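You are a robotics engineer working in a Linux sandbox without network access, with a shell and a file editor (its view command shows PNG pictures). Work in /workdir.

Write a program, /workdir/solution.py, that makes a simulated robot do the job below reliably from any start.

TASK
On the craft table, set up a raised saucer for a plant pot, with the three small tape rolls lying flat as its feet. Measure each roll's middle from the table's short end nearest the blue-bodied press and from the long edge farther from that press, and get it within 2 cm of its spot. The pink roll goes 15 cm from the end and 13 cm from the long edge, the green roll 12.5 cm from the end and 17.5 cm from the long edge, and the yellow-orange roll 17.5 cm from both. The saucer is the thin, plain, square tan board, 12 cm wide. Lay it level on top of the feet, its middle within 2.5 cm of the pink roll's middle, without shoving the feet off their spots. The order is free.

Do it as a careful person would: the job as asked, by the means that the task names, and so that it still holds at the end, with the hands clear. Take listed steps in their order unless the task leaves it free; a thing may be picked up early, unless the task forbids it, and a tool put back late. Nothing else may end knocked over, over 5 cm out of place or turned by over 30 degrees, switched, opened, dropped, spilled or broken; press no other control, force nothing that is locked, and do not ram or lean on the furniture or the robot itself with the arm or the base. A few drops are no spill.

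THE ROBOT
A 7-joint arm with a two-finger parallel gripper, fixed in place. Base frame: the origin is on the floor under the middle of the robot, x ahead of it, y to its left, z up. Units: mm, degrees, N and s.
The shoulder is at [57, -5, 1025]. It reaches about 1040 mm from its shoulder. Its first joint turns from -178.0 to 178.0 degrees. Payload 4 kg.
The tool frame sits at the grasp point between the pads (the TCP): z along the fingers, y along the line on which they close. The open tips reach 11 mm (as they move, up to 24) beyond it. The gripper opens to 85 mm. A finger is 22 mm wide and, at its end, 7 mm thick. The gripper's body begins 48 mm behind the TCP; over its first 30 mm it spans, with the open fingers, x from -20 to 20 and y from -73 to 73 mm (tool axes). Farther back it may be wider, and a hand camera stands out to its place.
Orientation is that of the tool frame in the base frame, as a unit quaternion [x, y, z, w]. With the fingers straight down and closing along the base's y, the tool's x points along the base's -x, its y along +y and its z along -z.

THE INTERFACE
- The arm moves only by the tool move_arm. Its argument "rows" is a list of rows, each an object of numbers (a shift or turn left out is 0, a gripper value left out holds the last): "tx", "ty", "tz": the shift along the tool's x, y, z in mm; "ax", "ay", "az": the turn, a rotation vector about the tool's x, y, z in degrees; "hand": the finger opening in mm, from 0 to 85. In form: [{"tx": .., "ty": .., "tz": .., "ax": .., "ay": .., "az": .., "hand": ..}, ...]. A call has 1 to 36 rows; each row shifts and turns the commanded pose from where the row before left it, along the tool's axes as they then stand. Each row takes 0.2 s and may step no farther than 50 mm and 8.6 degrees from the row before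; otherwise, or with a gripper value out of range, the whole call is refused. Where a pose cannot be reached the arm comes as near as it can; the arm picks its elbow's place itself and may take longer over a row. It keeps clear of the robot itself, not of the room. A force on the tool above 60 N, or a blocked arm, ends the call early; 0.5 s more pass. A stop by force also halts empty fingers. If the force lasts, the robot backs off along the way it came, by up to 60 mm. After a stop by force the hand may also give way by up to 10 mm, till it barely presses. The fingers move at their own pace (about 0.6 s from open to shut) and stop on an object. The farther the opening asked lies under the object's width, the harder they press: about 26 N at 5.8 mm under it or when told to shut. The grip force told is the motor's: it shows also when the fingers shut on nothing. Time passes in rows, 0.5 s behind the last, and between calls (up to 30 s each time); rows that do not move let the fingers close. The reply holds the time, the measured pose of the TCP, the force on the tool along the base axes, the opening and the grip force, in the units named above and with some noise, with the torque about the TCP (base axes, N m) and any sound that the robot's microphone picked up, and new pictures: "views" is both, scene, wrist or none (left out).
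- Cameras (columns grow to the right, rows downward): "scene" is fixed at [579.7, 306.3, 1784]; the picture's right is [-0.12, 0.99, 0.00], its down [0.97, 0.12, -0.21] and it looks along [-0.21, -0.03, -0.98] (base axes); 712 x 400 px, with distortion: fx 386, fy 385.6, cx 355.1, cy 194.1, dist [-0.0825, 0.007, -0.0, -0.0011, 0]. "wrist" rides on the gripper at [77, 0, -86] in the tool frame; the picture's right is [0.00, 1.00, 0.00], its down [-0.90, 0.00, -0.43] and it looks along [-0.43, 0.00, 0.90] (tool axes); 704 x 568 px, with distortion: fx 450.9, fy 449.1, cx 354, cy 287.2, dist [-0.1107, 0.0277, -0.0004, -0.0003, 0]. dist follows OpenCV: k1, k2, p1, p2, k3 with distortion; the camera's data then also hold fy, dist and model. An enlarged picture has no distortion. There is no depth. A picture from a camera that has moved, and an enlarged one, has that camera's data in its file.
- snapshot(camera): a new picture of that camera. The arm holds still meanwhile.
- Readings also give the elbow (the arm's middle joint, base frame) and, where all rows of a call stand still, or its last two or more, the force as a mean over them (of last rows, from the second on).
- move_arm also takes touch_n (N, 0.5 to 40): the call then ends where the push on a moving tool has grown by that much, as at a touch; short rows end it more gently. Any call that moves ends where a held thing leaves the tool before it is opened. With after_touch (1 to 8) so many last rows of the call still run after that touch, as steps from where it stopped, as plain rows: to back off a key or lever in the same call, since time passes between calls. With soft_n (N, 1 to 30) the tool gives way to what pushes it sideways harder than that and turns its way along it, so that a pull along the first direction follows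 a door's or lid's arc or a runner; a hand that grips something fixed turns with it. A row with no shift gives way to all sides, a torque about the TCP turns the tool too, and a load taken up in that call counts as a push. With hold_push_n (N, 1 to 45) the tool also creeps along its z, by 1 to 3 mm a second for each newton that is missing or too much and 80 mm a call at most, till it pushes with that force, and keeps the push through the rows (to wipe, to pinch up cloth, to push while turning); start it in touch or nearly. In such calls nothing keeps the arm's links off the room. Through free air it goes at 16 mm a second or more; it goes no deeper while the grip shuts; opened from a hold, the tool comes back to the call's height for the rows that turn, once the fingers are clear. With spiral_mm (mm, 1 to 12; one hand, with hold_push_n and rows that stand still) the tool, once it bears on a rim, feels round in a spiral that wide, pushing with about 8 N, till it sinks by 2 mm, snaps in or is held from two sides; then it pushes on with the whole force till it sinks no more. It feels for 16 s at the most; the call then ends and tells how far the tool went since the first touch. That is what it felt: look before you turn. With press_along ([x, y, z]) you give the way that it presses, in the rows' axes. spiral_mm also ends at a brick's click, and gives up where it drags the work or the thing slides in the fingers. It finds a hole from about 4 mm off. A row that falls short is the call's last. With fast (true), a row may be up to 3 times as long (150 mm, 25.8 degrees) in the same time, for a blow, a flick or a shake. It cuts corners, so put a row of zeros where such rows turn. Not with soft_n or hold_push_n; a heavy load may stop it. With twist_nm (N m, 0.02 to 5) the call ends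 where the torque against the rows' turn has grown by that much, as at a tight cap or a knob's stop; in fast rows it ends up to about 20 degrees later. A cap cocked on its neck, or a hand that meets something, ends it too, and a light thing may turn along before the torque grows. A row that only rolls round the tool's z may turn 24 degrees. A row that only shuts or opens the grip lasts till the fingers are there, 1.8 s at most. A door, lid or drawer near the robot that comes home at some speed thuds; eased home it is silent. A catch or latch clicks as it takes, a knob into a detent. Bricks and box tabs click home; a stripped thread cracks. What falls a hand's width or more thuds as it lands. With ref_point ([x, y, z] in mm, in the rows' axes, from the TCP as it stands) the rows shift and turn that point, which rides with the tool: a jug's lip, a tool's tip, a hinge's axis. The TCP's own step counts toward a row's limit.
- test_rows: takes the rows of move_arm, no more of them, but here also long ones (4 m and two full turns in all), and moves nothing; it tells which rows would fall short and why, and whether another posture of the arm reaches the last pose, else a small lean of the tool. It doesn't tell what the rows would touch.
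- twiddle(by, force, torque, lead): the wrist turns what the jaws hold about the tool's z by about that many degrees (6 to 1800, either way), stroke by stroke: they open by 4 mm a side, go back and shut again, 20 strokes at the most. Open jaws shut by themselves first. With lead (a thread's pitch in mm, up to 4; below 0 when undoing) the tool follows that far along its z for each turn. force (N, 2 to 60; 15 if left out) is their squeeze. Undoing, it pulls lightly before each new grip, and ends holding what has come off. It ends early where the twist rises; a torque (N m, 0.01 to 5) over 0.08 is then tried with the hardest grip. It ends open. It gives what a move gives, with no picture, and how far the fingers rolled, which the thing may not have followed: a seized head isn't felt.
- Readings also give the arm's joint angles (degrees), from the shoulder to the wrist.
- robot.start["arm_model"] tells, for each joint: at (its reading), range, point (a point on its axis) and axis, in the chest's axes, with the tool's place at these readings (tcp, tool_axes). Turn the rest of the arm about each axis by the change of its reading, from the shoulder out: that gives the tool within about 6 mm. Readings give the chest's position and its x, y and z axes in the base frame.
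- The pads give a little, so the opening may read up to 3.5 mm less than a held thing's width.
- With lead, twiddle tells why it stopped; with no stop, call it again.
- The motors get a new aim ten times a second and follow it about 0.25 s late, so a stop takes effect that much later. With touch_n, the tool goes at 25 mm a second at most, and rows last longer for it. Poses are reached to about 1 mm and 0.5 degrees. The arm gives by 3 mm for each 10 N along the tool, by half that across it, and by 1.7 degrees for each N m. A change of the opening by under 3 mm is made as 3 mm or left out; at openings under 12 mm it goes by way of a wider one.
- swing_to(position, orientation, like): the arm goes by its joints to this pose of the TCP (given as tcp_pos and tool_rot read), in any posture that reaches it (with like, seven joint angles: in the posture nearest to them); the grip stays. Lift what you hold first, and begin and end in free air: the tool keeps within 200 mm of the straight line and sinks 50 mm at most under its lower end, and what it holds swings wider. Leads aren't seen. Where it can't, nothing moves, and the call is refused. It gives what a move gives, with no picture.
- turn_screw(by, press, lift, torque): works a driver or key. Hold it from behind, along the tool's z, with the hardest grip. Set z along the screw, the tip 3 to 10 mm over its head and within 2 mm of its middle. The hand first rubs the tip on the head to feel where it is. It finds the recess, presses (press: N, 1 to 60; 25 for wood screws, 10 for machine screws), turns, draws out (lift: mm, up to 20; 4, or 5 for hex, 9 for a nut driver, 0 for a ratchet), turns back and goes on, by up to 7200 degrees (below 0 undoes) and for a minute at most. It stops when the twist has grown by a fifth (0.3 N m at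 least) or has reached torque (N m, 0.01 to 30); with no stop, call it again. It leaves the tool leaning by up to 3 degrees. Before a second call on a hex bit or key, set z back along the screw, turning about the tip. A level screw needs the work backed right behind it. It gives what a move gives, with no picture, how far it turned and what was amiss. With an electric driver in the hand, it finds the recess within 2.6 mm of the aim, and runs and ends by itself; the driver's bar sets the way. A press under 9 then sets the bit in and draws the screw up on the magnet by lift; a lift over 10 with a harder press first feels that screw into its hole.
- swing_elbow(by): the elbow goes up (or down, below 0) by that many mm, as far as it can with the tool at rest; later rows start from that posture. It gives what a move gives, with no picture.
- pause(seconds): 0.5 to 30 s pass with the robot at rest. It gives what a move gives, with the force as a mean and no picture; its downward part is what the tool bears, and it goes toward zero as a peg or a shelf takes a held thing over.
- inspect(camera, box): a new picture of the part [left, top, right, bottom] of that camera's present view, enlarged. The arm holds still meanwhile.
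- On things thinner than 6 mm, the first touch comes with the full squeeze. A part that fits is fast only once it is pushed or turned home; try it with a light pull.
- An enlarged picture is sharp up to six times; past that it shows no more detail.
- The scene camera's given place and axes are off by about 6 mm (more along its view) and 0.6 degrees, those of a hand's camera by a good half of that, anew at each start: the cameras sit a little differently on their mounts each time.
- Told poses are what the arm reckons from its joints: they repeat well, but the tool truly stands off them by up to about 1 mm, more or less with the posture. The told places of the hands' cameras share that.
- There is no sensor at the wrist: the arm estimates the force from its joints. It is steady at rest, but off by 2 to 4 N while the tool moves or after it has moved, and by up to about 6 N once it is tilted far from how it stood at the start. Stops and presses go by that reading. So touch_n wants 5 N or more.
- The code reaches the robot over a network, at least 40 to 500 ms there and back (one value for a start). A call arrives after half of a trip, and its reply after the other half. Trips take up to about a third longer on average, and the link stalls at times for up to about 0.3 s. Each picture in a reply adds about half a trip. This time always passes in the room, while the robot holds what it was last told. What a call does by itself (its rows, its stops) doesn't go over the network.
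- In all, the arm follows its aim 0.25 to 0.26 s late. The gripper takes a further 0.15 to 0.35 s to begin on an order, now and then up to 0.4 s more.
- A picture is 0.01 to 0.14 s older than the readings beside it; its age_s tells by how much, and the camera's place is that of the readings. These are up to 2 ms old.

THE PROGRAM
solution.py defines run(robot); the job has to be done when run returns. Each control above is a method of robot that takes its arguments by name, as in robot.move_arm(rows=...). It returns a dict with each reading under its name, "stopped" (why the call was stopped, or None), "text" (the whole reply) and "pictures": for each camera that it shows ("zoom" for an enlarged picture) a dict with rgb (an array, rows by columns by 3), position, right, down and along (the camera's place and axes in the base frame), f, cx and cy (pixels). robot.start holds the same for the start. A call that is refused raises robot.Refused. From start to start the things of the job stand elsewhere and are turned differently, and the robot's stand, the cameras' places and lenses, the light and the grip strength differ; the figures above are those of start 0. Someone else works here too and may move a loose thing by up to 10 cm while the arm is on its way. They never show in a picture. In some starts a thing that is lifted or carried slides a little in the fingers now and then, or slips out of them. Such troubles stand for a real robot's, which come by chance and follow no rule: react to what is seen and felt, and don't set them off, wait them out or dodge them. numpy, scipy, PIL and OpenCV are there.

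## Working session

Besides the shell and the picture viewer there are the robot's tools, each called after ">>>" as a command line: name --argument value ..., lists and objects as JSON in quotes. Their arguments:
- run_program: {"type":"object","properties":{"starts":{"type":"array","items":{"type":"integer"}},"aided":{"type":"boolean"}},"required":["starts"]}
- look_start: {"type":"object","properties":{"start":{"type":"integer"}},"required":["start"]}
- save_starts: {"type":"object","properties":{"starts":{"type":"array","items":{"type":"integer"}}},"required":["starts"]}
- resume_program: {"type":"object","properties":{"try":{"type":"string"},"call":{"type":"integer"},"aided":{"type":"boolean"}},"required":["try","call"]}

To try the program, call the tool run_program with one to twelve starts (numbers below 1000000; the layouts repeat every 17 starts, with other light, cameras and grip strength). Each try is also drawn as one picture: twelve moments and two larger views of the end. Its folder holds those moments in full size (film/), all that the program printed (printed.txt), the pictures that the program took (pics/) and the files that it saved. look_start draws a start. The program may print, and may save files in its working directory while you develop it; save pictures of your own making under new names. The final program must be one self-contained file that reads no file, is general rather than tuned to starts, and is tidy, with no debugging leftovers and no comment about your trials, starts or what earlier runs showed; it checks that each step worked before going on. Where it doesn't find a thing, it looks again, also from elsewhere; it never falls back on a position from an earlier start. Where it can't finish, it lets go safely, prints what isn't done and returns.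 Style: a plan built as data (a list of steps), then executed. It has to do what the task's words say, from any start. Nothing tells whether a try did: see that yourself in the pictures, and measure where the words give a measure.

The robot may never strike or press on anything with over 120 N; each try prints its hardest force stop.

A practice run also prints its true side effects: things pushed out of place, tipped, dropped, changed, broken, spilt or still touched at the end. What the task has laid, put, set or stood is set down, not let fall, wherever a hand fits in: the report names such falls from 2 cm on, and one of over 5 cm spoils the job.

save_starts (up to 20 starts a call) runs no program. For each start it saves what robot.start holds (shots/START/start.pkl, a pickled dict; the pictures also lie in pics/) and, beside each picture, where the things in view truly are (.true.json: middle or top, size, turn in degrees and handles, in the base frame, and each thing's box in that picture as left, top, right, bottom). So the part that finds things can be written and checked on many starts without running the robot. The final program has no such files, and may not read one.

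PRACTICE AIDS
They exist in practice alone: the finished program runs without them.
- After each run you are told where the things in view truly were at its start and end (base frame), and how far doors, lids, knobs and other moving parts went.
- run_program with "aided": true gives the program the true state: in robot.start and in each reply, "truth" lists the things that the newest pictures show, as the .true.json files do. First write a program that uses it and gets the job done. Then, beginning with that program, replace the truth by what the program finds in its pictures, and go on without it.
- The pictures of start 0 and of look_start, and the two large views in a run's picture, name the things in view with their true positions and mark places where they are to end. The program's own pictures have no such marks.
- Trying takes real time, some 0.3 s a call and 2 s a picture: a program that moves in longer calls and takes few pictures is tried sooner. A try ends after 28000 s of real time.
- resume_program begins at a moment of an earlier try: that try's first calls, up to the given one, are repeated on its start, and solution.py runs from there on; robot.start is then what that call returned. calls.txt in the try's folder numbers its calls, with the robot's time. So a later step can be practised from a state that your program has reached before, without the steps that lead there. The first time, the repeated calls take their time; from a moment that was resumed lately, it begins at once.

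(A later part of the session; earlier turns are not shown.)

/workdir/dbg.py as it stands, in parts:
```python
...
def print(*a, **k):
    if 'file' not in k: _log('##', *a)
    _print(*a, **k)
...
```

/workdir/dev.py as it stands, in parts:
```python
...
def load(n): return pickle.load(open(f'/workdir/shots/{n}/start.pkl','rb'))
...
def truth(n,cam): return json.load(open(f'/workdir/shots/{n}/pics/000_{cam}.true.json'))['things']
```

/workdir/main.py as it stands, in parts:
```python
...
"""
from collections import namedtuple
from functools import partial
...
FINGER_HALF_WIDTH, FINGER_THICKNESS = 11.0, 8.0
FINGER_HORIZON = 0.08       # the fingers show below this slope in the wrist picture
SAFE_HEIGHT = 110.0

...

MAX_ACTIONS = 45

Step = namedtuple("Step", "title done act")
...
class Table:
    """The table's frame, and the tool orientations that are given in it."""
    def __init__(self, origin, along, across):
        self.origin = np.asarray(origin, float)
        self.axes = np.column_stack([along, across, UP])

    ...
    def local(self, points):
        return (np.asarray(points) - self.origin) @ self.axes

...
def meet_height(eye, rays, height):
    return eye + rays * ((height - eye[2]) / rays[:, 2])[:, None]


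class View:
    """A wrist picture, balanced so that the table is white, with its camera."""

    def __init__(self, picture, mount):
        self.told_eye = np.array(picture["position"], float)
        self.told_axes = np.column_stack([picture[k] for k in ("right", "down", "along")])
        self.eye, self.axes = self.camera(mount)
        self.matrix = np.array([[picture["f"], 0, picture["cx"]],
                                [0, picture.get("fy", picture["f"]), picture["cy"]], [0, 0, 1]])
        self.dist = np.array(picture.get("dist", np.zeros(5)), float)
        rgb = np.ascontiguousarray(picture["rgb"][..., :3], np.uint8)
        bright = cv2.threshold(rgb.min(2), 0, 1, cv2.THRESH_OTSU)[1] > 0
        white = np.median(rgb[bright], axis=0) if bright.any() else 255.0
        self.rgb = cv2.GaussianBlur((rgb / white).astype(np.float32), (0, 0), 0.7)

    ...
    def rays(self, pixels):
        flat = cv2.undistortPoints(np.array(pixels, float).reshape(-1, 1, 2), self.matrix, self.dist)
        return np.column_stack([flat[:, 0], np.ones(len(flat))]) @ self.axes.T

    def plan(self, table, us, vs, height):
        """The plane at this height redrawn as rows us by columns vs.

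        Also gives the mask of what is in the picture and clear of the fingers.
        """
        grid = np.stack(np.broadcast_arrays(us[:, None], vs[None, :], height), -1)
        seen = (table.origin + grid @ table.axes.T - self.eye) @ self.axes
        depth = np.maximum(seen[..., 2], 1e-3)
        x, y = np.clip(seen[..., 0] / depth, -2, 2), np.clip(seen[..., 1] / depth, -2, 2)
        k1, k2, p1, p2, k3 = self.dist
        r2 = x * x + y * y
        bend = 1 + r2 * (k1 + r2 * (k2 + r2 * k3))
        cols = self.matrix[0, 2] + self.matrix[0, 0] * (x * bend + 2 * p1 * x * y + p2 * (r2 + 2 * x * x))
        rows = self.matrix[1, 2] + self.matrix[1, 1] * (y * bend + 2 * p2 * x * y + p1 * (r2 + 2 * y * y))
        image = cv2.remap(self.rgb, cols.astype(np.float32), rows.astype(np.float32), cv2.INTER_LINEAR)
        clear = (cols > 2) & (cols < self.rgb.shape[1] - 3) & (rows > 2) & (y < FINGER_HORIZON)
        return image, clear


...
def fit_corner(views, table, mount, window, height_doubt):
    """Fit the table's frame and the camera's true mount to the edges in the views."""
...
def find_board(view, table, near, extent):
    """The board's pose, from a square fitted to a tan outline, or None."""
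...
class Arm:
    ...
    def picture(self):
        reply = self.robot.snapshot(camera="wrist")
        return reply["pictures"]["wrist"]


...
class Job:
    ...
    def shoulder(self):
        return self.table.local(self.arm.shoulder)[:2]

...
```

```bash
cd /workdir && cat -n main.py | sed -n 420,900p; cat dbg.py; cat dev.py
```

```text
   420	    def move(self, position, rotation=None, speed=200.0, turn_speed=40.0, hand=None):
   421	        """A straight move through free air that has to arrive."""
   422	        rotation = self.rotation if rotation is None else rotation
   423	        for _ in range(3):
   424	            stopped = self.follow(self.line(position, rotation, speed, turn_speed), hand)
   425	            if stopped and (self.holding or "left the tool" not in stopped):
   426	                raise Setback(stopped)
   427	            if not stopped and distance(self.position, position) < 4:
   428	                return
   429	        raise Setback("the arm cannot reach a pose")
   430	
   431	    def feel(self, position, speed, force=7.0):
   432	        """A straight move that ends at a touch. Returns how far it fell short."""
   433	        stopped = self.follow(self.line(position, self.rotation, speed), touch_n=force)
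   434	        if stopped and "as much as was asked" not in stopped:
   435	            raise Setback(stopped)
   436	        return distance(self.position, position) if stopped else 0.0
   437	
   438	    def swing(self, position, rotation, joints):
   439	        """A wide move by the joints; joints are the second to seventh to be near."""
   440	        wrist = position - WRIST_TO_TCP * rotation[:, 2] - self.shoulder
   441	        like = [float(np.degrees(np.arctan2(wrist[1], wrist[0]))), *joints]
   442	        try:
   443	            self.reading = self.robot.swing_to(
   444	                position=position.tolist(), like=like,
   445	                orientation=Rotation.from_matrix(rotation).as_quat().tolist())
   446	        except self.robot.Refused:
   447	            self.move(position, rotation)
   448	        if self.reading["stopped"] or distance(self.position, position) > 10:
   449	            raise Setback(self.reading["stopped"] or "the arm cannot reach a pose")
   450	
   451	    def grip(self, opening):
   452	        stopped = self.follow([(self.position, self.rotation)] * 2, opening)
   453	        if stopped and "left the tool" not in stopped:
   454	            raise Setback(stopped)
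   455	
   456	    def picture(self):
   457	        reply = self.robot.snapshot(camera="wrist")
   458	        return reply["pictures"]["wrist"]
   459	
   460	
   461	# ----------------------------------------------------------------------- job
   462	
   463	class Job:
   464	    """What is known of the table and its things, and the actions on them."""
   465	
   466	    def __init__(self, robot):
   467	        self.arm = Arm(robot)
   468	        self.mount = np.zeros(6)
   469	        self.table = None
   470	        self.measured = False
   471	        self.rolls = {}
   472	        self.board = None
   473	        self.board_last_seen = None
   474	
   475	    # What holds at present.
   476	
   477	    @property
   478	    def shoulder(self):
   479	        return self.table.local(self.arm.shoulder)[:2]
   480	
   481	    @property
   482	    def pinch_place(self):
   483	        return np.array([self.shoulder[0] + PINCH_ASIDE, EDGE_STOP])
   484	
   485	    def board_level(self):
   486	        return self.board is not None and np.linalg.norm(self.board.slope) < np.radians(4)
   487	
   488	    def board_flat(self):
   489	        return self.board_level() and self.board.height < BOARD_THICKNESS + ROLL_HEIGHT / 2
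   490	
   491	    def board_on_feet(self):
   492	        return (self.board_level() and not self.board_flat()
   493	                and distance(self.board.middle, SAUCER_SPOT) < BOARD_HALF
   494	                and all(self.off_spot(name) < COVERED_FOOT_TOLERANCE for name in SPOTS))
   495	
   496	    def off_spot(self, name):
   497	        return distance(self.rolls[name], SPOTS[name]) if name in self.rolls else np.inf
   498	
   499	    def spots_clear(self):
   500	        return self.board_on_feet() or (
   501	            self.board_flat() and distance(self.board.middle, SAUCER_SPOT) > 3 * BOARD_HALF)
   502	
   503	    def foot_set(self, name):
   504	        return self.board_on_feet() or self.off_spot(name) <= FOOT_TOLERANCE
   505	
   506	    def board_at_edge(self):
   507	        if not self.board_flat():
   508	            return self.board_on_feet()
   509	        aside, inward = self.board.middle - self.pinch_place
   510	        turn = np.radians(abs(self.board.turn))
   511	        tips = (self.board.middle[1] - (BOARD_HALF - PINCH_DEPTH) * np.cos(turn)
   512	                + FINGER_HALF_WIDTH * np.sin(turn))
   513	        return abs(aside) < 30 and inward > -8 and tips < -4 and abs(self.board.turn) < 10
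   514	
   515	    def board_centred(self):
   516	        return (self.board_on_feet() and distance(self.board.middle, SAUCER_SPOT) < SAUCER_TOLERANCE
   517	                and distance(self.board.middle, self.rolls["pink"]) < 20)
   518	
   519	    # Looking.
   520	
   521	    def view(self):
   522	        return View(self.arm.picture(), self.mount)
   523	
   524	    def go_above(self, position, rotation, hand=None):
   525	        """Bring the empty hand, fingers down, to a pose well clear of the table."""
   526	        if self.arm.rotation[:, 1] @ rotation[:, 1] < -0.5 or abs(self.arm.rotation[2, 1]) > 0.5 \
   527	                or abs(self.arm.reading["joint angles"][6]) > 130:
   528	            self.arm.swing(position, rotation, (30, 0, 80, 0, 50, 0))
   529	        self.arm.move(position, rotation, hand=hand)
   530	
   531	    def aim_camera(self, target, rotation, reach):
   532	        """Look at a base point from this far, in the picture's part clear of the fingers."""
   533	        ray = self.arm.camera_along - 0.23 * self.arm.camera_down
   534	        position = target - rotation @ (self.arm.camera_place + reach * ray / np.linalg.norm(ray))
   535	        self.go_above(position, rotation, hand=85)
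   536	        return self.view()
   537	
   538	    def look_at(self, place, reach=300.0):
   539	        """Look down on a place, and note the rolls and the board that show."""
   540	        away = place - self.shoulder
   541	        lean = np.clip((np.linalg.norm(away) - 480 + max(0.0, reach - 300) / 2) / 9, 0, 42)
   542	        rotation = self.table.from_above(np.clip(heading_of(away), -60, 60), lean)
   543	        view = self.aim_camera(self.table.at(place), rotation, reach)
   544	        rolls = find_rolls(view, self.table, place, 0.7 * reach)
   545	        board = find_board(view, self.table, place, 0.7 * reach)
   546	        self.rolls.update(rolls)
   547	        if board:
   548	            self.board, self.board_last_seen = board, board.middle
   549	        return view, {**rolls, **({"board": board.middle} if board else {})}
   550	
   551	    def locate(self, name, guess):
   552	        """Find a thing, from farther and from elsewhere if need be, and look at it closely."""
   553	        strip = [(np.array([u, v]), 450.0) for v in (150.0, 300.0)
   554	                 for u in self.shoulder[0] + np.array([0.0, 280.0, -230.0, 500.0])]
   555	        places = strip if guess is None else [(guess, 300.0), (guess, 450.0)] + strip
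   556	        for place, reach in places:
   557	            try:
   558	                view, seen = self.look_at(place, reach)
   559	                if name in seen and (reach > 300 or distance(seen[name], place) > 45):
   560	                    view, seen = self.look_at(seen[name])
   561	            except Setback as setback:
   562	                print(f"  no view from there: {setback}")
   563	                continue
   564	            if name in seen:
   565	                return view
   566	        raise Setback(f"the {name} {'roll ' * (name in SPOTS)}is not to be seen")
   567	
   568	    def find_the_board(self):
   569	        self.board = None
   570	        self.locate("board", self.board_last_seen)
   571	
   572	    # Measuring the table.
   573	
   574	    def survey_view(self, aside, lean, rotation_heading=0.0):
   575	        """A wide view of the strip along the near edge, from over the table."""
   576	        rotation = self.table.from_above(rotation_heading, 25 + lean)
   577	        eye = self.table.at((self.shoulder[0] + aside, 70 + 2 * lean), 480)
   578	        self.go_above(eye - rotation @ self.arm.camera_place, rotation, hand=85)
   579	        return self.view()
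   580	
   581	    def find_edge(self):
   582	        """Take a first frame from the table's edge that faces the robot."""
   583	        self.table = find_near_edge(self.view())
   584	        away = self.arm.position - self.arm.shoulder
   585	        room = Table(self.arm.shoulder * [1, 1, 0], [1, 0, 0], [0, 1, 0])
   586	        for turn in (0, -35, 35, -70, 70):
   587	            if self.table is None:
   588	                heading = heading_of(away) + turn
   589	                rotation = room.from_above(heading, 25)
   590	                self.arm.swing(room.at(380 * compass(heading), USUAL_TABLE_HEIGHT + 400), rotation,
   591	                               (10, 0, 80, 0, 50, 0))
   592	                self.table = find_near_edge(self.view())
   593	        if self.table is None:
   594	            raise Setback("the table is not to be seen")
   595	
   596	    def find_corner(self):
   597	        """Move the frame to the end nearest the press. Returns the wide views taken."""
   598	        press = None
   599	        for aside in (0.0, 250.0, -200.0):
   600	            if press is None:
   601	                press = find_press(self.survey_view(aside, 32), self.table)
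   602	        if press is None:
   603	            raise Setback("the blue press is not to be seen")
   604	        if press[1] < 400:
   605	            raise Setback("the long edge farther from the press is out of reach")
   606	        views, top, floor = [], np.zeros(0), np.zeros(0)
   607	        for aside in (300.0, -200.0, 480.0, -320.0):
   608	            views.append(self.survey_view(aside, 0))
   609	            top, floor = map(np.append, (top, floor), table_spans(views[-1], self.table))
   610	            if len(views) < 2 or not len(top):
   611	                continue
   612	            side = 1 if press[0] - top.min() < top.max() - press[0] else -1
   613	            end = top.min() if side > 0 else top.max()
   614	            if np.sum((side * (end - floor) > 0) & (np.abs(end - floor) < 60)) >= 6:
   615	                along, across, _ = self.table.axes.T
   616	                self.table = Table(self.table.at((end, 0.0)), side * along, across)
   617	                return views
   618	        raise Setback("the table's end is not to be seen")
   619	
   620	    def measure_table(self):
   621	        """Find the corner; views from several sides also show how the camera sits."""
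   622	        self.find_edge()
   623	        views = self.find_corner()
   624	        self.table, self.mount = fit_corner(views, self.table, self.mount, 50, 10.0)
   625	        for heading, place in ((60, (130, 50)), (0, (110, 50)), (-80, (50, 100))):
   626	            rotation = self.table.from_above(heading)
   627	            views.append(self.aim_camera(self.table.at(place), rotation, 250))
   628	        self.table, self.mount = fit_corner(views, self.table, self.mount, 25, 30.0)
   629	        for view in views[:-3]:
   630	            view.eye, view.axes = view.camera(self.mount)
   631	            near = self.table.local(view.eye)[:2] + [0, 100]
   632	            self.rolls.update(find_rolls(view, self.table, near, 400))
   633	            board = find_board(view, self.table, near, 400)
   634	            self.board_last_seen = board.middle if board else self.board_last_seen
   635	        self.touch_table()
   636	        self.table, self.mount = fit_corner(views, self.table, self.mount, 15, 0.1)
   637	        self.measured = True
   638	
   639	    def touch_table(self):
   640	        """Feel the table's height with shut fingers, on a free place near the spots."""
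   641	        self.look_at(SAUCER_SPOT)
   642	        place = self.free_place(SAUCER_SPOT, self.rolls.values())
   643	        self.go_above(self.table.at(place, SAFE_HEIGHT), self.table.from_above(0), hand=0)
   644	        self.arm.move(self.table.at(place, tip_reach(0) + 12), speed=100)
   645	        if not self.arm.feel(self.table.at(place, tip_reach(0) - 12), speed=6, force=6):
   646	            raise Setback("the table's top is not where it was seen")
   647	        self.table.origin[2] = self.arm.position[2] - tip_reach(0)
   648	        self.arm.move(self.table.at(place, SAFE_HEIGHT))
   649	
   650	    # The feet.
   651	
   652	    def free_place(self, near, taken):
   653	        """The place on the near strip closest to near that is well away from those taken."""
   654	        places = [np.array([u, v]) for u in np.arange(90.0, 520.0, 20.0) for v in np.arange(70.0, 200.0, 20.0)]
   655	        return min(places, key=lambda place: distance(place, near)
   656	                   + 1000 * sum(distance(place, other) < 85 for other in taken))
   657	
   658	    def outlines(self, but):
   659	        """Points round the board and all rolls but one."""
   660	        circle = np.array([compass(a) for a in range(0, 360, 10)])
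   661	        points = [middle + ROLL_RADIUS * circle for name, middle in self.rolls.items() if name != but]
   662	        if self.board:
   663	            square = np.array([compass(a + self.board.turn) for a in range(0, 360, 10)])
   664	            points.append(self.board.middle + square * BOARD_HALF / np.abs(circle).max(1, keepdims=True))
   665	        return np.reshape(points, (-1, 2))
   666	
   667	    def best_grip(self, place, opening, obstacles, leans, near_heading):
   668	        """The heading and lean within reach that leave the fingers most room."""
   669	        options = []
   670	        for lean in leans:
   671	            for heading in np.arange(-88.0, 89.0, 8.0):
   672	                if self.arm.reaches(self.table.at(place, 60), self.table.from_above(heading, lean)):
   673	                    room = min(finger_room(place, heading, opening, obstacles), 10.0)
   674	                    options.append((room - lean / 6 - abs(heading - near_heading) / 60, heading, lean))
   675	        if not options:
   676	            raise Setback("the place is out of reach")
   677	        return max(options)[1:]
   678	
   679	    def way_round(self, start, goal, obstacles):
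   680	        """Waypoints of a short way on which a carried roll passes over bare table."""
   681	        def cost(way):
   682	            points = np.vstack([np.linspace(a, b, 20) for a, b in zip([start] + way, way)])
   683	            length = sum(distance(a, b) for a, b in zip([start] + way, way))
   684	            gap = np.linalg.norm(points[:, None] - obstacles, axis=2).min(1, initial=np.inf)
   685	            risk = np.maximum(ROLL_RADIUS + 15 - gap, 0) + np.maximum(50 - points[:, 1], 0)
   686	            return length * (1 + risk.mean() / 2) + 20 * len(way)
< truncated lines 268-270 >
...arange(60.0, max(start[1], goal[1]) + 61, 30.0)
   690	        return min([[goal]] + [[np.array([u, v]), goal] for u in us for v in vs], key=cost)
   691	
   692	    def set_foot(self, name):
   693	        """Put a roll on its spot; another roll that lies in the way goes aside first."""
   694	        goal = SPOTS[name]
   695	        for other, middle in self.rolls.items():
   696	            if other != name and distance(middle, goal) < 2 * ROLL_RADIUS + 12 and not self.foot_set(other):
   697	                taken = [*SPOTS.values(), *(m for n, m in self.rolls.items() if n != other)]
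   698	                name, goal = other, self.free_place(middle, taken)
   699	                break
   700	        view = self.locate(name, self.rolls.pop(name, None))
   701	        if distance(self.rolls[name], goal) > FOOT_TOLERANCE:
   702	            self.move_roll(name, goal, find_clutter(view, self.table, self.rolls[name]))
   703	            self.locate(name, self.rolls.pop(name))
   704	
   705	    def move_roll(self, name, goal, clutter):
   706	        arm, table, start = self.arm, self.table, self.rolls[name]
   707	        wide, snug = 2 * ROLL_RADIUS + 18, 2 * ROLL_RADIUS + 10
   708	        others = self.outlines(but=name)
   709	        heading, lean = self.best_grip(start, wide, np.vstack([clutter, others]), (0, 12, 22, 30), 0)
   710	        end_heading, _ = self.best_grip(goal, snug, others, (lean,), heading)
   711	        low = tip_depth(2 * ROLL_RADIUS, lean) + 2.5
   712	        high = low + ROLL_HEIGHT + 6
   713	        behind = (low - ROLL_HEIGHT / 2) * np.tan(np.radians(lean))
   714	
   715	        def pose(place, height, heading):
   716	            return table.at(place - behind * compass(heading), height), table.from_above(heading, lean)
   717	
   718	        self.go_above(*pose(start, high + 35, heading), hand=wide)
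   719	        arm.move(*pose(start, high, heading), speed=100)
   720	        seen = find_rolls(self.view(), table, start, 120).get(name)
   721	        if seen is None or distance(seen, start) > 6:
   722	            self.rolls[name] = start if seen is None else seen
   723	            raise Setback(f"the {name} roll is no longer under the hand")
   724	        if arm.feel(pose(seen, low, heading)[0], speed=25) > 5:
   725	            raise Setback("a finger met something beside the roll")
   726	        arm.grip(2 * ROLL_RADIUS - 14)
   727	        if abs(arm.opening - 2 * ROLL_RADIUS) > 4:
   728	            raise Setback(f"the fingers missed the {name} roll")
   729	
   730	        way = self.way_round(start, goal, others)
   731	        trail = [pose(seen, high, heading)]
   732	        trail += [pose(place, high, end_heading if place is goal else (heading + end_heading) / 2) for place in way]
   733	        arm.holding = True
   734	        try:
   735	            self.carry(trail, pose(seen, low, heading)[0], least=2 * ROLL_RADIUS - 4, speed=120)
   736	            if arm.feel(pose(goal, low, end_heading)[0], speed=20) > ROLL_HEIGHT - 4:
   737	                self.carry(trail[::-1], None, least=2 * ROLL_RADIUS - 4, speed=120)
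   738	                arm.feel(pose(seen, low, heading)[0], speed=20)
   739	                raise Setback("the roll met something over its spot")
   740	        finally:
   741	            arm.holding = False
   742	            self.rolls[name] = table.local(arm.position)[:2] + behind * compass(end_heading)
   743	            arm.grip(snug)
   744	        self.withdraw()
   745	
   746	    def carry(self, trail, taken_at, least, speed):
   747	        """Take what is held along the poses; if the way is barred, put it back."""
   748	        for done, pose in enumerate(trail):
   749	            try:
   750	                self.arm.move(*pose, speed=speed, turn_speed=25)
   751	            except Setback:
   752	                if self.arm.opening >= least and taken_at is not None:
   753	                    for passed in trail[:done][::-1]:
   754	                        self.arm.move(*passed, speed=speed, turn_speed=25)
   755	                    self.arm.feel(taken_at, speed=20)
   756	                raise
   757	            if self.arm.opening < least:
   758	                raise Setback("the held thing is gone")
   759	
   760	    def withdraw(self):
   761	        """Take the empty hand back from under whatever it may be, then up."""
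   762	        arm = self.arm
   763	        if not self.table or self.table.local(arm.position)[2] > SAFE_HEIGHT - 5:
   764	            return
   765	        height = SAFE_HEIGHT
   766	        if abs(arm.rotation[2, 1]) > 0.5:
   767	            ahead = arm.rotation[:, 2] * [1, 1, 0]
   768	            arm.move(arm.position - 35 * ahead / np.linalg.norm(ahead), speed=30)
   769	            height += 50
   770	        place = self.table.local(arm.position)[:2]
   771	        arm.move(self.table.at(place, height), speed=120)
   772	
   773	    # The board.
   774	
   775	    def drag_board(self, grip, way, turn):
   776	        """Press two fingertips on the board at grip and take that point along the way."""
   777	        arm, table, board = self.arm, self.table, self.board
   778	        opening = 60.0
   779	        top = board.height + board.slope @ (grip - board.middle)
   780	        heading = np.clip(heading_of(grip - self.shoulder), -40, 40)
   781	        if not self.board_level():
   782	            heading = (heading_of(board.slope) + 90) % 180 - 90
   783	        lean = next((a for a in (0, 12, 22, 30)
   784	                     if arm.reaches(table.at(grip, 60), table.from_above(heading, a))), None)
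   785	        if lean is None:
   786	            raise Setback("the board is out of reach")
   787	        angle = np.radians(lean)
   788	        behind = tip_reach(opening) * np.sin(angle) - FINGER_HALF_WIDTH * np.cos(angle) * (lean > 0)
   789	        contact = top + tip_depth(opening, lean)
   790	
   791	        def pose(place, height, heading):
   792	            return table.at(place - behind * compass(heading), height), table.from_above(heading, lean)
   793	
   794	        self.go_above(*pose(grip, contact + 70, heading), hand=opening)
   795	        image, _ = self.view().plan(table, *(np.linspace(c - 40, c + 40, 17) for c in board.middle), board.height)
   796	        if has_colour(hsv_of(image), "board").mean() < 0.7:
   797	            raise Setback("the board is no longer under the hand")
   798	        arm.move(*pose(grip, contact + 10, heading), speed=80)
   799	        if not arm.feel(pose(grip, contact - 10, heading)[0], speed=8, force=6):
   800	            raise Setback("the fingers did not meet the board")
   801	        lengths = np.cumsum([distance(a, b) for a, b in zip([grip] + way, way)])
   802	        for place, length in zip(way, lengths):
   803	            height = table.local(arm.position)[2]
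   804	            poses = arm.line(*pose(place, height, heading + turn * length / lengths[-1]), 45, 15)
   805	            stopped = arm.follow(poses, hold_push_n=8, press_along=(-UP @ arm.rotation).tolist())
   806	            if stopped:
   807	                raise Setback(stopped)
   808	        arm.move(arm.position + 15 * UP, speed=40)
   809	        self.withdraw()
   810	
   811	    def slide_board_to_edge(self):
   812	        """Slide the board, turning it square, till its near side juts over the edge."""
   813	        self.find_the_board()
   814	        if self.board_at_edge() or not self.board_flat():
   815	            return
   816	        inward = 22.0
   817	        grip = self.board.middle + inward * compass(self.board.turn)
   818	        way = [self.pinch_place + [0, inward]]
   819	        if distance(grip, way[0]) < 2 * abs(self.board.turn):
   820	            way.insert(0, way[0] + [0, 50])
   821	        turn, self.board_last_seen = -self.board.turn, self.board.middle
   822	        try:
   823	            self.drag_board(grip, way, turn)
   824	        finally:
   825	            self.board = None
   826	        self.board_last_seen = self.pinch_place
   827	        self.find_the_board()
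   828	
   829	    def clear_spots(self):
   830	        """Get a board that has come down on or near the feet back onto the bare table."""
   831	        self.find_the_board()
   832	        if self.spots_clear():
   833	            return
   834	        board = self.board
   835	        if self.board_level() and not self.board_flat():
   836	            heading = board.turn - 90
   837	            self.push_board(heading, 1.6 * BOARD_HALF)
   838	            return
   839	        grip = board.middle
   840	        if not self.board_level():
   841	            grip = grip - 30 * board.slope / np.linalg.norm(board.slope)
   842	        goal = np.array([max(grip[0] + 100, SAUCER_SPOT[0] + 250), SAUCER_SPOT[1]])
   843	        try:
   844	            self.drag_board(grip, [goal], 0.0)
   845	        finally:
   846	            self.board = None
   847	        self.board_last_seen = goal
   848	        self.find_the_board()
   849	
   850	    def push_board(self, heading, length):
   851	        """Push the raised board by the middle of its side, with both fingers."""
   852	        arm, table, middle = self.arm, self.table, self.board.middle
   853	        opening, ahead = 30.0, compass(heading)
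   854	        touch = middle - (BOARD_HALF + FINGER_HALF_WIDTH) * ahead
   855	        height = tip_reach(opening) + ROLL_HEIGHT - 4
   856	        self.board = None
   857	        self.go_above(table.at(touch - 10 * ahead, height + 40), table.from_above((heading + 90) % 180 - 90), opening)
   858	        arm.move(table.at(touch - 10 * ahead, height + 14), speed=80)
   859	        if arm.feel(table.at(touch - 10 * ahead, height), speed=20):
   860	            raise Setback("a finger met something beside the board")
   861	        arm.move(table.at(touch + length * ahead, height), speed=20)
   862	        arm.move(table.at(touch + (length - 6) * ahead, height), speed=30)
   863	        self.withdraw()
   864	        self.board_last_seen = middle + length * ahead
   865	        self.find_the_board()
   866	
   867	    def centre_board(self):
   868	        miss = SAUCER_SPOT - self.board.middle
   869	        heading = max(self.board.turn + np.array([0, 90, 180, 270]), key=lambda a: miss @ compass(a))
   870	        self.push_board(heading, miss @ compass(heading) - 4)
   871	
   872	    def holding_pose(self, far_side, heading, slant, pitch, opening, depth):
   873	        """The hand's pose with its lower pad this deep under the board's near side.
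   874	
   875	        far_side is the base point under the middle of the board's far side; the
   876	        board rises from there at slant, and the hand is pitched by pitch.
   877	        """
   878	        near_side = far_side - 2 * BOARD_HALF * self.table.from_side(heading, slant)[:, 2]
   879	        rotation = self.table.from_side(heading, pitch)
   880	        return near_side + rotation @ [0, opening / 2, depth - tip_reach(opening)], rotation
   881	
   882	    def lay_board(self):
   883	        """Pinch the board at the edge, carry it low along the table and lay it on the feet."""
   884	        arm, table = self.arm, self.table
   885	        self.rolls = {}
   886	        self.look_at(np.mean(list(SPOTS.values()), axis=0))
   887	        if not all(self.foot_set(name) for name in SPOTS):
   888	            return
   889	        self.find_the_board()
   890	        if not self.board_at_edge():
   891	            return
   892	        middle, turn = self.board.middle, self.board.turn
   893	
   894	        def held(middle, heading, lift, pitch):
   895	            far_side = table.at(middle + BOARD_HALF * compass(heading), lift)
   896	            return self.holding_pose(far_side, heading, pitch, pitch, BOARD_THICKNESS, PINCH_DEPTH)
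   897	
   898	        pinch, level = held(middle, turn, 0.5, 0)
   899	        front = pinch - 45 * level[:, 2]
   900	        arm.swing(front + 120 * UP, table.from_side(turn, CARRY_PITCH), (65, 0, 115, -90, 80, -90))


# ---- development logging
np.set_printoptions(precision=1, suppress=True, linewidth=220)
_LOG = open('log.txt', 'w')
def _log(*a):
    print(*a, file=_LOG); _LOG.flush()
_print = print
def print(*a, **k):
    if 'file' not in k: _log('##', *a)
    _print(*a, **k)
_J = []
def _state(tag, arm, extra=''):
    L = arm.reading; j = _J[0]
    p = j.table.local(arm.position) if j.table else arm.position
    _log(tag, 't', L['t'], p, 'w', L['width'], 'F', np.array(L['wrist_force']), np.round(L['joint angles']).astype(int).tolist(), extra, (L['stopped'] or '')[:70])
_f = Arm.follow
def _follow(self, poses, hand=None, **o):
    r = _f(self, poses, hand, **o); _state('  mv', self, f"n={len(poses)} err={distance(self.position, poses[-1][0]):.1f} {list(o)[:1] or ''}"); return r
Arm.follow = _follow
_s = Arm.swing
def _swing(self, *a):
    try: _s(self, *a)
    finally: _state('  swing', self)
Arm.swing = _swing
_i = Job.__init__
def _init(self, robot): _i(self, robot); _J.append(self)
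Job.__init__ = _init
_l = Job.look_at
def _look(self, place, reach=300.0):
    v, seen = _l(self, place, reach)
    _log('  look', np.array(place), reach, {k: np.round(p, 1).tolist() for k, p in seen.items()}, (round(self.board.height, 1), round(self.board.turn, 1), np.degrees(self.board.slope)) if 'board' in seen else '')
    return v, seen
Job.look_at = _look
_fc = fit_corner
def fit_corner(*a):
    t, m = _fc(*a); _log('  corner', t.origin, round(np.degrees(np.arctan2(t.axes[1, 1], t.axes[0, 1])), 2), m[:3], np.degrees(m[3:]).round(2).tolist()); return t, m
_run = run
def run(robot):
    _run(robot)
    j = _J[0]
    _print('corner', j.table.origin, 'feet', {k: np.round(p, 1).tolist() for k, p in j.rolls.items()}, 'board', j.board and (j.board.middle, round(j.board.height, 1), np.degrees(j.board.slope)))
import pickle,json,numpy as np,cv2
def load(n): return pickle.load(open(f'/workdir/shots/{n}/start.pkl','rb'))
def proj(p,P):
    P=np.asarray(P,float);d=P-p['position']
    x=d@p['right'];y=d@p['down'];z=d@p['along']
    x=x/z;y=y/z
    k=p.get('dist',np.zeros(5));r2=x*x+y*y
    g=1+k[0]*r2+k[1]*r2**2+k[4]*r2**3
    xd=x*g+2*k[2]*x*y+k[3]*(r2+2*x*x);yd=y*g+k[2]*(r2+2*y*y)+2*k[3]*x*y
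    return np.stack([p['cx']+p['f']*xd,p['cy']+p.get('fy',p['f'])*yd],-1)
def ortho(p,z,x0,x1,y0,y1,res=1):
    X,Y=np.meshgrid(np.arange(x0,x1,res),np.arange(y1,y0,-res))
    uv=proj(p,np.stack([X,Y,np.full(X.shape,z)],-1)).astype('f4')
    return cv2.remap(p['rgb'],uv[...,0],uv[...,1],cv2.INTER_CUBIC)
ALL=list(range(17))+list(range(100,140))
U0=np.array([1,-1,0])/2**.5;V0=np.array([1,1,0])/2**.5
CORNER={0:(42,587),1:(78,551),2:(78,622),3:(78,552),6:(42,516),7:(78,622),8:(78,481),10:(78,481),11:(42,587),12:(78,552),13:(42,587),14:(78,622),15:(113,516),16:(113,516),9:(113,587),4:(42,516),5:(42,587)}
def truth(n,cam): return json.load(open(f'/workdir/shots/{n}/pics/000_{cam}.true.json'))['things']
```

```bash
cd /workdir && head -40 runs/008_start0/log.txt; ls runs/008_start0/pics | head -20; ls runs
```

```text
## measure the table
  swing t 10.2 [ 43.7 165.7 368.4] w 85.2 F [ 2.2 -4.3 -3. ] [20, 4, -26, 116, 31, 3, -30]  
  mv t 11.0 [ 43.4 166.4 369.6] w 85.2 F [ 1.9 -3.7 -2.4] [20, 4, -26, 115, 31, 4, -30] n=1 err=0.8  
  mv t 15.3 [343.3  38.6 369.2] w 85.2 F [2.2 0.6 0. ] [-39, 25, -60, 79, 10, 65, 28] n=9 err=0.6  
  mv t 21.3 [-155.    37.   367.8] w 85.2 F [ 1.7 -1.8 -1.7] [38, 10, -47, 91, 26, 64, -47] n=13 err=2.2  
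##   setback: too little of the table's edges is in view
## measure the table
  swing t 25.9 [ 191.9  350.8 1150. ] w 85.2 F [ 1.6 -1.4 -1.7] [60, -9, -7, 101, -2, 64, 3]  
  mv t 28.2 [ 43.2 165.7 367.9] w 85.2 F [ 2.6 -3.6 -1.8] [47, 3, 2, 117, -8, 3, 8] n=7 err=1.3  
  mv t 31.5 [344.1  37.4 368.8] w 85.2 F [ 1.9 -1.4 -1.2] [4, 15, 6, 81, -21, 68, 52] n=9 err=0.9  
  mv t 35.9 [-155.7   39.4  369.9] w 85.2 F [ 1.1 -2.  -0.8] [51, 8, -32, 90, 21, 64, -44] n=13 err=1.6  
##   setback: too little of the table's edges is in view
## measure the table
  swing t 39.6 [ 188.2  352.1 1150.4] w 85.2 F [ 3.  -1.  -0.9] [61, -10, -7, 101, -2, 64, 3]  
  mv t 42.0 [ 44.  165.9 369. ] w 85.2 F [ 1.8 -2.9 -3.3] [48, 3, 3, 117, -9, 3, 10] n=7 err=0.2  
  mv t 45.7 [342.2  37.7 368.2] w 85.2 F [ 2.9 -1.1 -1.5] [4, 15, 6, 81, -21, 67, 52] n=9 err=1.9  
  mv t 50.0 [-153.6   35.9  368.8] w 85.2 F [ 1.1 -0.5 -0.2] [51, 8, -33, 92, 22, 63, -44] n=13 err=3.5  
##   setback: too little of the table's edges is in view
## measure the table
  swing t 54.4 [ 188.2  353.  1150.2] w 85.2 F [ 1.2 -0.9 -1.7] [62, -9, -6, 101, -2, 63, 3]  
  mv t 56.8 [ 44.5 164.7 368.1] w 85.2 F [ 1.6 -2.9 -3.5] [49, 3, 4, 117, -6, 3, 6] n=7 err=1.7  
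  mv t 60.6 [343.2  39.1 369.5] w 85.2 F [ 2.7  0.1 -1.4] [4, 15, 5, 81, -21, 68, 52] n=9 err=1.3  
  mv t 64.8 [-154.    37.9  368.8] w 85.2 F [ 2.4 -0.7 -1.4] [51, 8, -33, 91, 22, 63, -44] n=13 err=2.1  
##   setback: too little of the table's edges is in view
## measure the table
  swing t 68.5 [ 189.3  351.7 1150.4] w 85.2 F [ 1.7 -1.5 -0.6] [60, -10, -8, 101, -2, 64, 3]  
  mv t 70.9 [ 45.1 165.7 368.9] w 85.2 F [ 2.4 -3.4 -2.6] [46, 3, 1, 117, -10, 3, 10] n=7 err=1.2  
  mv t 74.9 [341.7  39.2 368.4] w 85.2 F [ 2.3 -2.1 -1.2] [6, 15, 9, 81, -22, 68, 52] n=9 err=2.4  
  mv t 79.2 [-155.3   37.   370. ] w 85.2 F [ 1.8 -0.9 -1.6] [54, 8, -29, 91, 20, 63, -43] n=13 err=1.9  
##   setback: too little of the table's edges is in view
## measure the table
  swing t 83.0 [ 187.6  352.2 1150.2] w 85.2 F [ 2.8 -1.3 -1.2] [62, -10, -6, 101, -2, 64, 2]  
  mv t 85.5 [ 42.8 166.6 370.1] w 85.2 F [ 3.2 -3.6 -1.8] [47, 3, 2, 117, -10, 3, 10] n=7 err=1.7  
  mv t 89.5 [343.2  38.8 368.4] w 85.2 F [ 2.4 -1.6 -1.4] [7, 15, 10, 81, -22, 68, 53] n=9 err=1.0  
  mv t 93.3 [-157.4   40.4  368.3] w 85.2 F [ 2.2 -1.1 -2.6] [55, 8, -28, 91, 21, 63, -43] n=13 err=2.5  
##   setback: too little of the table's edges is in view
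## measure the table
  swing t 97.7 [ 186.7  352.4 1150. ] w 85.2 F [ 2.  -1.4 -1. ] [62, -10, -6, 101, -2, 63, 2]  
  mv t 100.3 [ 42.  167.4 368.2] w 85.2 F [ 1.6 -1.9 -3. ] [44, 4, -1, 116, -12, 4, 13] n=7 err=2.4  
  mv t 104.1 [343.1  37.8 369.3] w 85.2 F [ 1.2 -2.6 -1.1] [6, 15, 8, 81, -22, 68, 53] n=9 err=1.1  
000_scene.json
000_scene.png
000_wrist.json
000_wrist.png
001_wrist.json
001_wrist.png
005_wrist.json
005_wrist.png
008_wrist.json
008_wrist.png
011_wrist.json
011_wrist.png
012_wrist.json
012_wrist.png
014_wrist.json
014_wrist.png
017_wrist.json
017_wrist.png
019_wrist.json
019_wrist.png
002_start12
003_start0
004_start0
005_start0
005_start10
005_start2
005_start8
008_start0
```

```bash
cd /workdir && sed -n 686,692p main.py; sed -n 895,1010p main.py; python3 -c "
from PIL import Image
ims=[Image.open(f'runs/008_start0/pics/{n}_wrist.png') for n in ('001','005','008','011')]
W=Image.new('RGB',(1408,1136))
for i,m in enumerate(ims): W.paste(m,((i%2)*704,(i//2)*568))
W.save('/tmp/a.png')"
```

```text
            return length * (1 + risk.mean() / 2) + 20 * len(way)

        us = np.arange(max(60.0, min(start[0], goal[0]) - 60), max(start[0], goal[0]) + 61, 30.0)
        vs = np.arange(60.0, max(start[1], goal[1]) + 61, 30.0)
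        return min([[goal]] + [[np.array([u, v]), goal] for u in us for v in vs], key=cost)

    def set_foot(self, name):
            far_side = table.at(middle + BOARD_HALF * compass(heading), lift)
            return self.holding_pose(far_side, heading, pitch, pitch, BOARD_THICKNESS, PINCH_DEPTH)

        pinch, level = held(middle, turn, 0.5, 0)
        front = pinch - 45 * level[:, 2]
        arm.swing(front + 120 * UP, table.from_side(turn, CARRY_PITCH), (65, 0, 115, -90, 80, -90))
        arm.grip(30)
        seen = find_board(self.view(), table, middle, 200)
        self.board = None
        if seen is None or distance(seen.middle, middle) > 10:
            raise Setback("the board is no longer before the hand")
        arm.move(front, level, speed=120)
        arm.move(pinch, level, speed=50)
        arm.grip(0)
        if not 1.5 < arm.opening < 2 * BOARD_THICKNESS:
            arm.grip(30)
            raise Setback("the fingers missed the board")

        lift = ROLL_HEIGHT + 10
        trail = [held(middle, turn, 8, 0),
                 held(middle + [0, 20], turn, lift, CARRY_PITCH),
                 held([middle[0] - 90, SAUCER_SPOT[1]], 35, lift, CARRY_PITCH),
                 held(SAUCER_SPOT, LAY_HEADING, lift, CARRY_PITCH)]
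        arm.holding = True
        try:
            self.carry(trail, pinch, least=1.5, speed=100)
            self.release_board()
        finally:
            arm.holding = False
            self.board_last_seen = table.local(arm.position + 70 * arm.rotation[:, 2])[:2]
            arm.grip(20)
        self.withdraw()
        self.find_the_board()

    def release_board(self):
        """Rest the far side on the feet, open, and let the near side down on the lower finger."""
        arm, opening = self.arm, 20.0
        far_side = self.table.at(SAUCER_SPOT + BOARD_HALF * compass(LAY_HEADING), ROLL_HEIGHT + 0.5)
        pose = partial(self.holding_pose, far_side, LAY_HEADING)
        arm.move(*pose(CARRY_PITCH, CARRY_PITCH, BOARD_THICKNESS, PINCH_DEPTH), speed=20)
        arm.holding = False
        stopped = arm.follow([pose(CARRY_PITCH, CARRY_PITCH, opening, PINCH_DEPTH)], opening)
        stopped = stopped or arm.follow([
            pose(CARRY_PITCH * (1 - s), np.interp(s, (0, 0.75), (CARRY_PITCH, RELEASE_PITCH)),
                 opening, np.interp(s, (0, 1), (PINCH_DEPTH, 10)))
            for s in np.arange(1, 13) / 12])
        if stopped:
            raise Setback(stopped)


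def build_plan(job):
    """The steps in order; each knows by itself whether it holds."""
    return [
        Step("measure the table", lambda: job.measured, job.measure_table),
        Step("find the board", lambda: job.board is not None, job.find_the_board),
        Step("clear the spots", job.spots_clear, job.clear_spots),
        *(Step(f"set the {name} foot", partial(job.foot_set, name), partial(job.set_foot, name))
          for name in SPOTS),
        Step("slide the board over the edge", job.board_at_edge, job.slide_board_to_edge),
        Step("lay the board on the feet", job.board_on_feet, job.lay_board),
        Step("centre the board", job.board_centred, job.centre_board),
    ]


def run(robot):
    job = Job(robot)
    plan = build_plan(job)
    for _ in range(MAX_ACTIONS):
        step = next((step for step in plan if not step.done()), None)
        if step is None:
            print("The saucer lies level on its three feet.")
            return
        print(step.title)
        try:
            step.act()
        except (Setback, robot.Refused) as setback:
            print(f"  setback: {setback}")
            try:
                job.withdraw()
            except (Setback, robot.Refused) as second:
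                print(f"  the hand cannot draw back: {second}")
    print("Not done:", "; ".join(step.title for step in plan if not step.done()))
```

View /tmp/a.png

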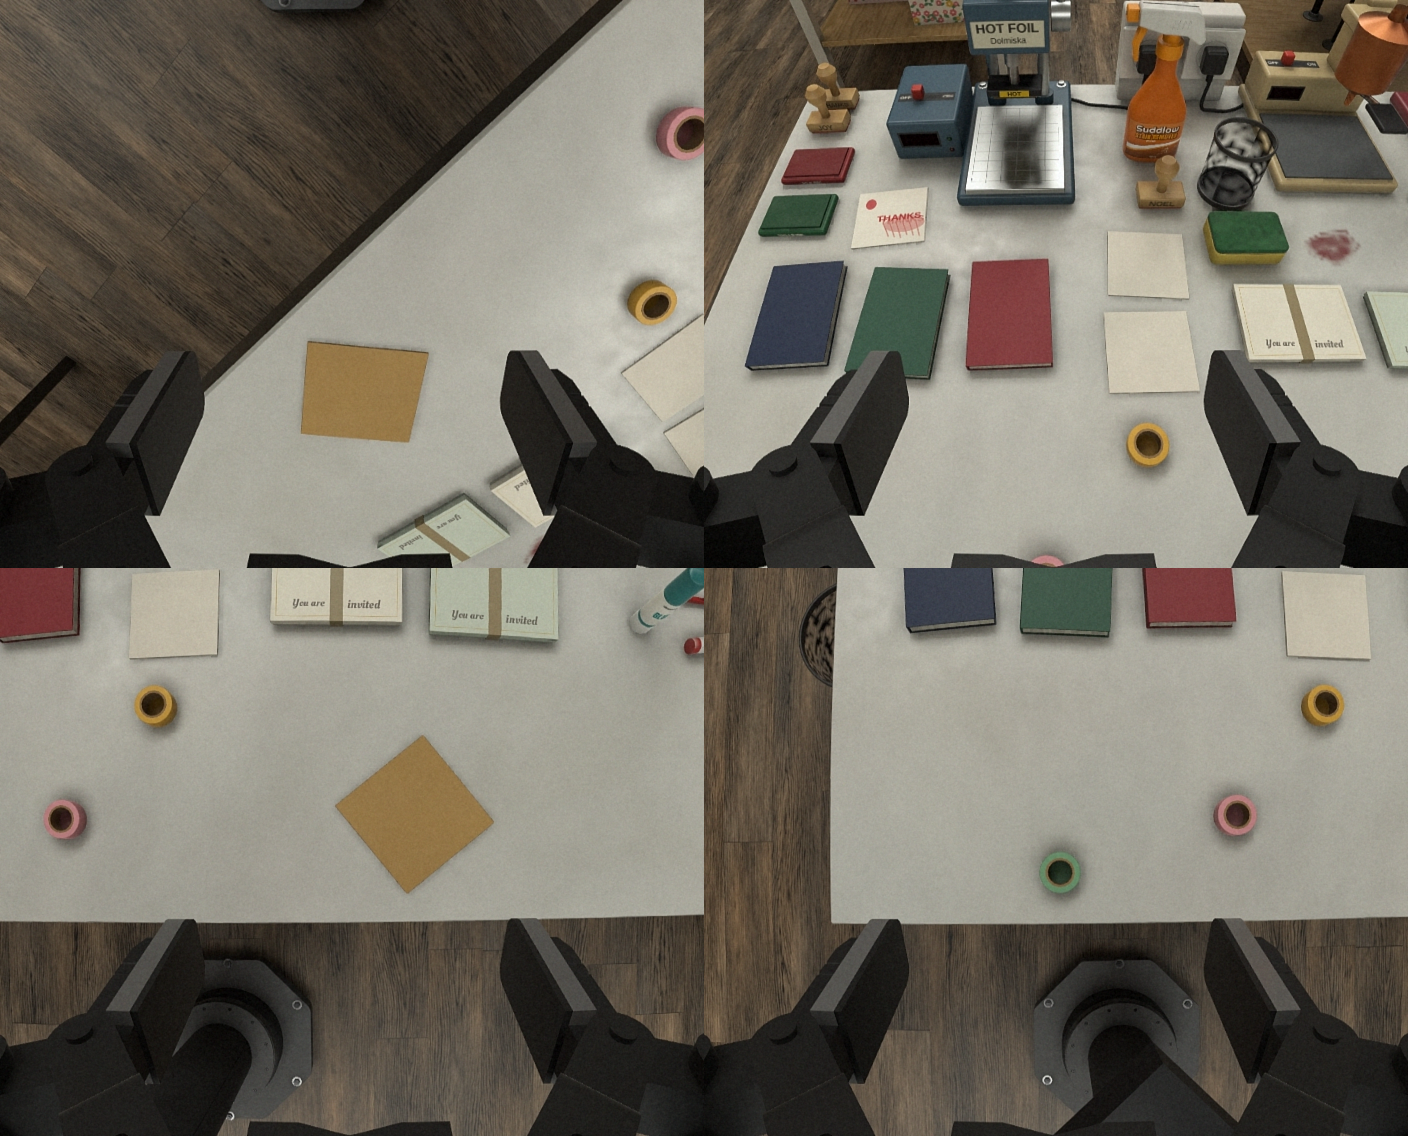

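```bash
cd /workdir && cat runs/008_start0/pics/008_wrist.json | head -50 && python3 - <<'E'
import re
s=open('main.py').read()
s=s.replace('''    def __init__(self, picture, mount):
''','''    def __init__(self, picture, mount, opening):
        self.finger_gap = (opening / 2 - 6) / 135
''')
s=s.replace('''        clear = (cols > 2) & (cols < self.rgb.shape[1] - 3) & (rows > 2) & (y < FINGER_HORIZON)
        return image, clear
''','''        inside = (cols > 2) & (cols < self.rgb.shape[1] - 3) & (rows > 2)
        between_fingers = (np.abs(x) < self.finger_gap) & (y < GRIPPER_HORIZON)
        return image, inside & ((y < FINGER_HORIZON) | between_fingers)
''')
s=s.replace('''FINGER_HORIZON = 0.08       # the fingers show below this slope in the wrist picture
''','''FINGER_HORIZON = 0.08       # the fingers show below this slope in the wrist picture,
GRIPPER_HORIZON = 0.45      # and the gripper's body below this one
''')
s=s.replace("View(self.arm.picture(), self.mount)","View(self.arm.picture(), self.mount, self.arm.opening)")
s=s.replace("(self.shoulder[0] + aside, 70 + 2 * lean), 480)","(self.shoulder[0] + aside, 35 + 3 * lean), 490)")
s=s.replace("fit_corner(views, self.table, self.mount, 50, 10.0)","fit_corner(views, self.table, self.mount, 40, 10.0)")
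open('main.py','w').write(s)
E
```

```text
{"position": [601.2, 112.6, 1231.0], "right": [0.7027, -0.7114, 0.0006], "down": [-0.7114, -0.7027, 0.0076], "along": [-0.005, -0.0057, -1.0], "f": 450.9, "cx": 354.0, "cy": 287.2, "fy": 449.1, "dist": [-0.1107, 0.0277, -0.0004, -0.0003, 0], "model": "radial", "age_s": 0.037}
```

```bash
cd /workdir && cat > t2.py <<'E'
import sys,json,glob,time,numpy as np,cv2
from PIL import Image
import main as M, dev
np.set_printoptions(precision=1,suppress=True)
def pic(path):
    p=json.load(open(path+'.json')); p={k:(np.array(v) if isinstance(v,list) else v) for k,v in p.items()}
    p['rgb']=np.array(Image.open(path+'.png'))[...,:3]; return p
def table(layout):
    c=np.array([*dev.CORNER[layout],760.])-15*dev.U0-15*dev.V0
    return M.Table(c,dev.U0,dev.V0)
if __name__=='__main__':
    T=table(0)
    for f in ['runs/008_start0/pics/001_wrist','runs/008_start0/pics/008_wrist']+sorted(x[:-4] for x in glob.glob('runs/003_start0/pics/*_wrist.png')):
        v=M.View(pic(f),np.zeros(6),85)
        c=T.local(M.meet_height(v.eye,v.rays([354,200]),760))[0,:2] if v.rays([354,200])[0,2]<-0.2 else None
        if c is None: continue
        t=time.time(); b=M.find_board(v,T,c,300)
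        print(f,c,b and (b.middle,round(b.height,1),round(b.turn,1),np.degrees(b.slope)),round(time.time()-t,2))
    for t in dev.truth(0,'scene'):
        if 'board' in t['name'] or 'tan' in t['name']: print(t)
E
python3 t2.py
```

```text
runs/008_start0/pics/001_wrist [671.7 -34.1] (array([812.2, 117.2]), np.float64(0.0), np.float64(38.8), array([0.3, 0.4])) 0.09
runs/008_start0/pics/008_wrist [746.7 163.1] (array([810.4, 115. ]), np.float64(-2.6), np.float64(38.8), array([ 0. , -0.6])) 0.04
runs/003_start0/pics/000_wrist [671.5 -34. ] (array([812.3, 117.3]), np.float64(-0.1), np.float64(38.8), array([0.3, 0.4])) 0.04
runs/003_start0/pics/009_wrist [249.5  86.5] None 0.04
runs/003_start0/pics/011_wrist [249.9 104.1] None 0.04
runs/003_start0/pics/018_wrist [ 99.7 189.1] None 0.04
runs/003_start0/pics/019_wrist [535.3 264. ] None 0.04
runs/003_start0/pics/022_wrist [535.5 282.3] None 0.04
runs/003_start0/pics/029_wrist [157.2 197.5] None 0.04
runs/003_start0/pics/030_wrist [433.7 144.4] None 0.04
runs/003_start0/pics/033_wrist [433.  162.2] None 0.04
runs/003_start0/pics/039_wrist [157.1 159.6] None 0.04
runs/003_start0/pics/040_wrist [793.4 137.7] (array([810.7, 114.6]), np.float64(-1.2), np.float64(38.9), array([ 0.3, -0.4])) 0.05
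runs/003_start0/pics/044_wrist [791.7  82.2] None 0.04
runs/003_start0/pics/045_wrist [790.2  50.5] (array([790.3,  29.9]), np.float64(-1.9), np.float64(1.4), array([ 0.6, -1.1])) 0.05
{'name': 'spine board', 'centre': [675.0, 95.0, 761.0], 'size': [120.0, 120.0, 3.0], 'yaw': 174.0, 'tilt': 0, 'foot_top_z': [760.0, 763.0], 'box': [240, 273, 297, 331]}
```

```bash
cd /workdir && python3 - <<'E'
s=open('main.py').read()
s=s.replace('''MAX_ACTIONS = 45
''','''MAX_ATTEMPTS = 8            # at any one step
''')
s=s.replace("from collections import namedtuple","from collections import Counter, namedtuple")
s=s.replace('''    for _ in range(MAX_ACTIONS):
        step = next((step for step in plan if not step.done()), None)
        if step is None:
            print("The saucer lies level on its three feet.")
            return
        print(step.title)
''','''    attempts = Counter()
    while True:
        step = next((step for step in plan if not step.done()), None)
        if step is None:
            print("The saucer lies level on its three feet.")
            return
        attempts[step.title] += 1
        if attempts[step.title] > MAX_ATTEMPTS:
            break
        print(step.title)
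''')
open('main.py','w').write(s)
E
cat main.py dbg.py > solution.py
```

```text
(no output)
```

>>> run_program --starts '[0]'

```text
start 0: the program ran to its end; ended at 194 s after 113 calls; force stops 0; side effects: none; picture: runs/009_start0/film.png
truly, at the start (base frame, mm): roll of washi tape middle [407.0, 361.0, 767.0], turned 45.0 degrees; craft table top [940.0, 269.0, 760.0], turned -45.0 degrees; roll of washi tape middle [236.0, 450.0, 767.0], turned 40.0 degrees; roll of washi tape middle [564.0, 374.0, 767.0], turned -139.0 degrees; spine board middle [675.0, 95.0, 761.0], turned 174.0 degrees
truly, at the end (base frame, mm): roll of washi tape middle [269.0, 589.0, 767.0], turned -99.0 degrees; spine board middle [224.0, 587.0, 776.0], turned -172.0 degrees; pocket journal middle [473.0, 672.0, 767.0], turned -48.0 degrees; pocket journal middle [389.0, 771.0, 767.0], turned -41.0 degrees; pocket journal middle [573.0, 587.0, 767.0], turned -43.0 degrees
measure the table
find the board
set the green foot
set the yellow foot
set the pink foot
slide the board over the edge
slide the board over the edge
lay the board on the feet
The saucer lies level on its three feet.
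corner [ 22.1 587.7 759.8] feet {'green': [124.0, 177.0], 'yellow': [174.0, 177.0], 'pink': [150.0, 133.0]} board (array([143.6, 143.4]), np.float64(20.4), array([ 0.7, -0.2]))
```

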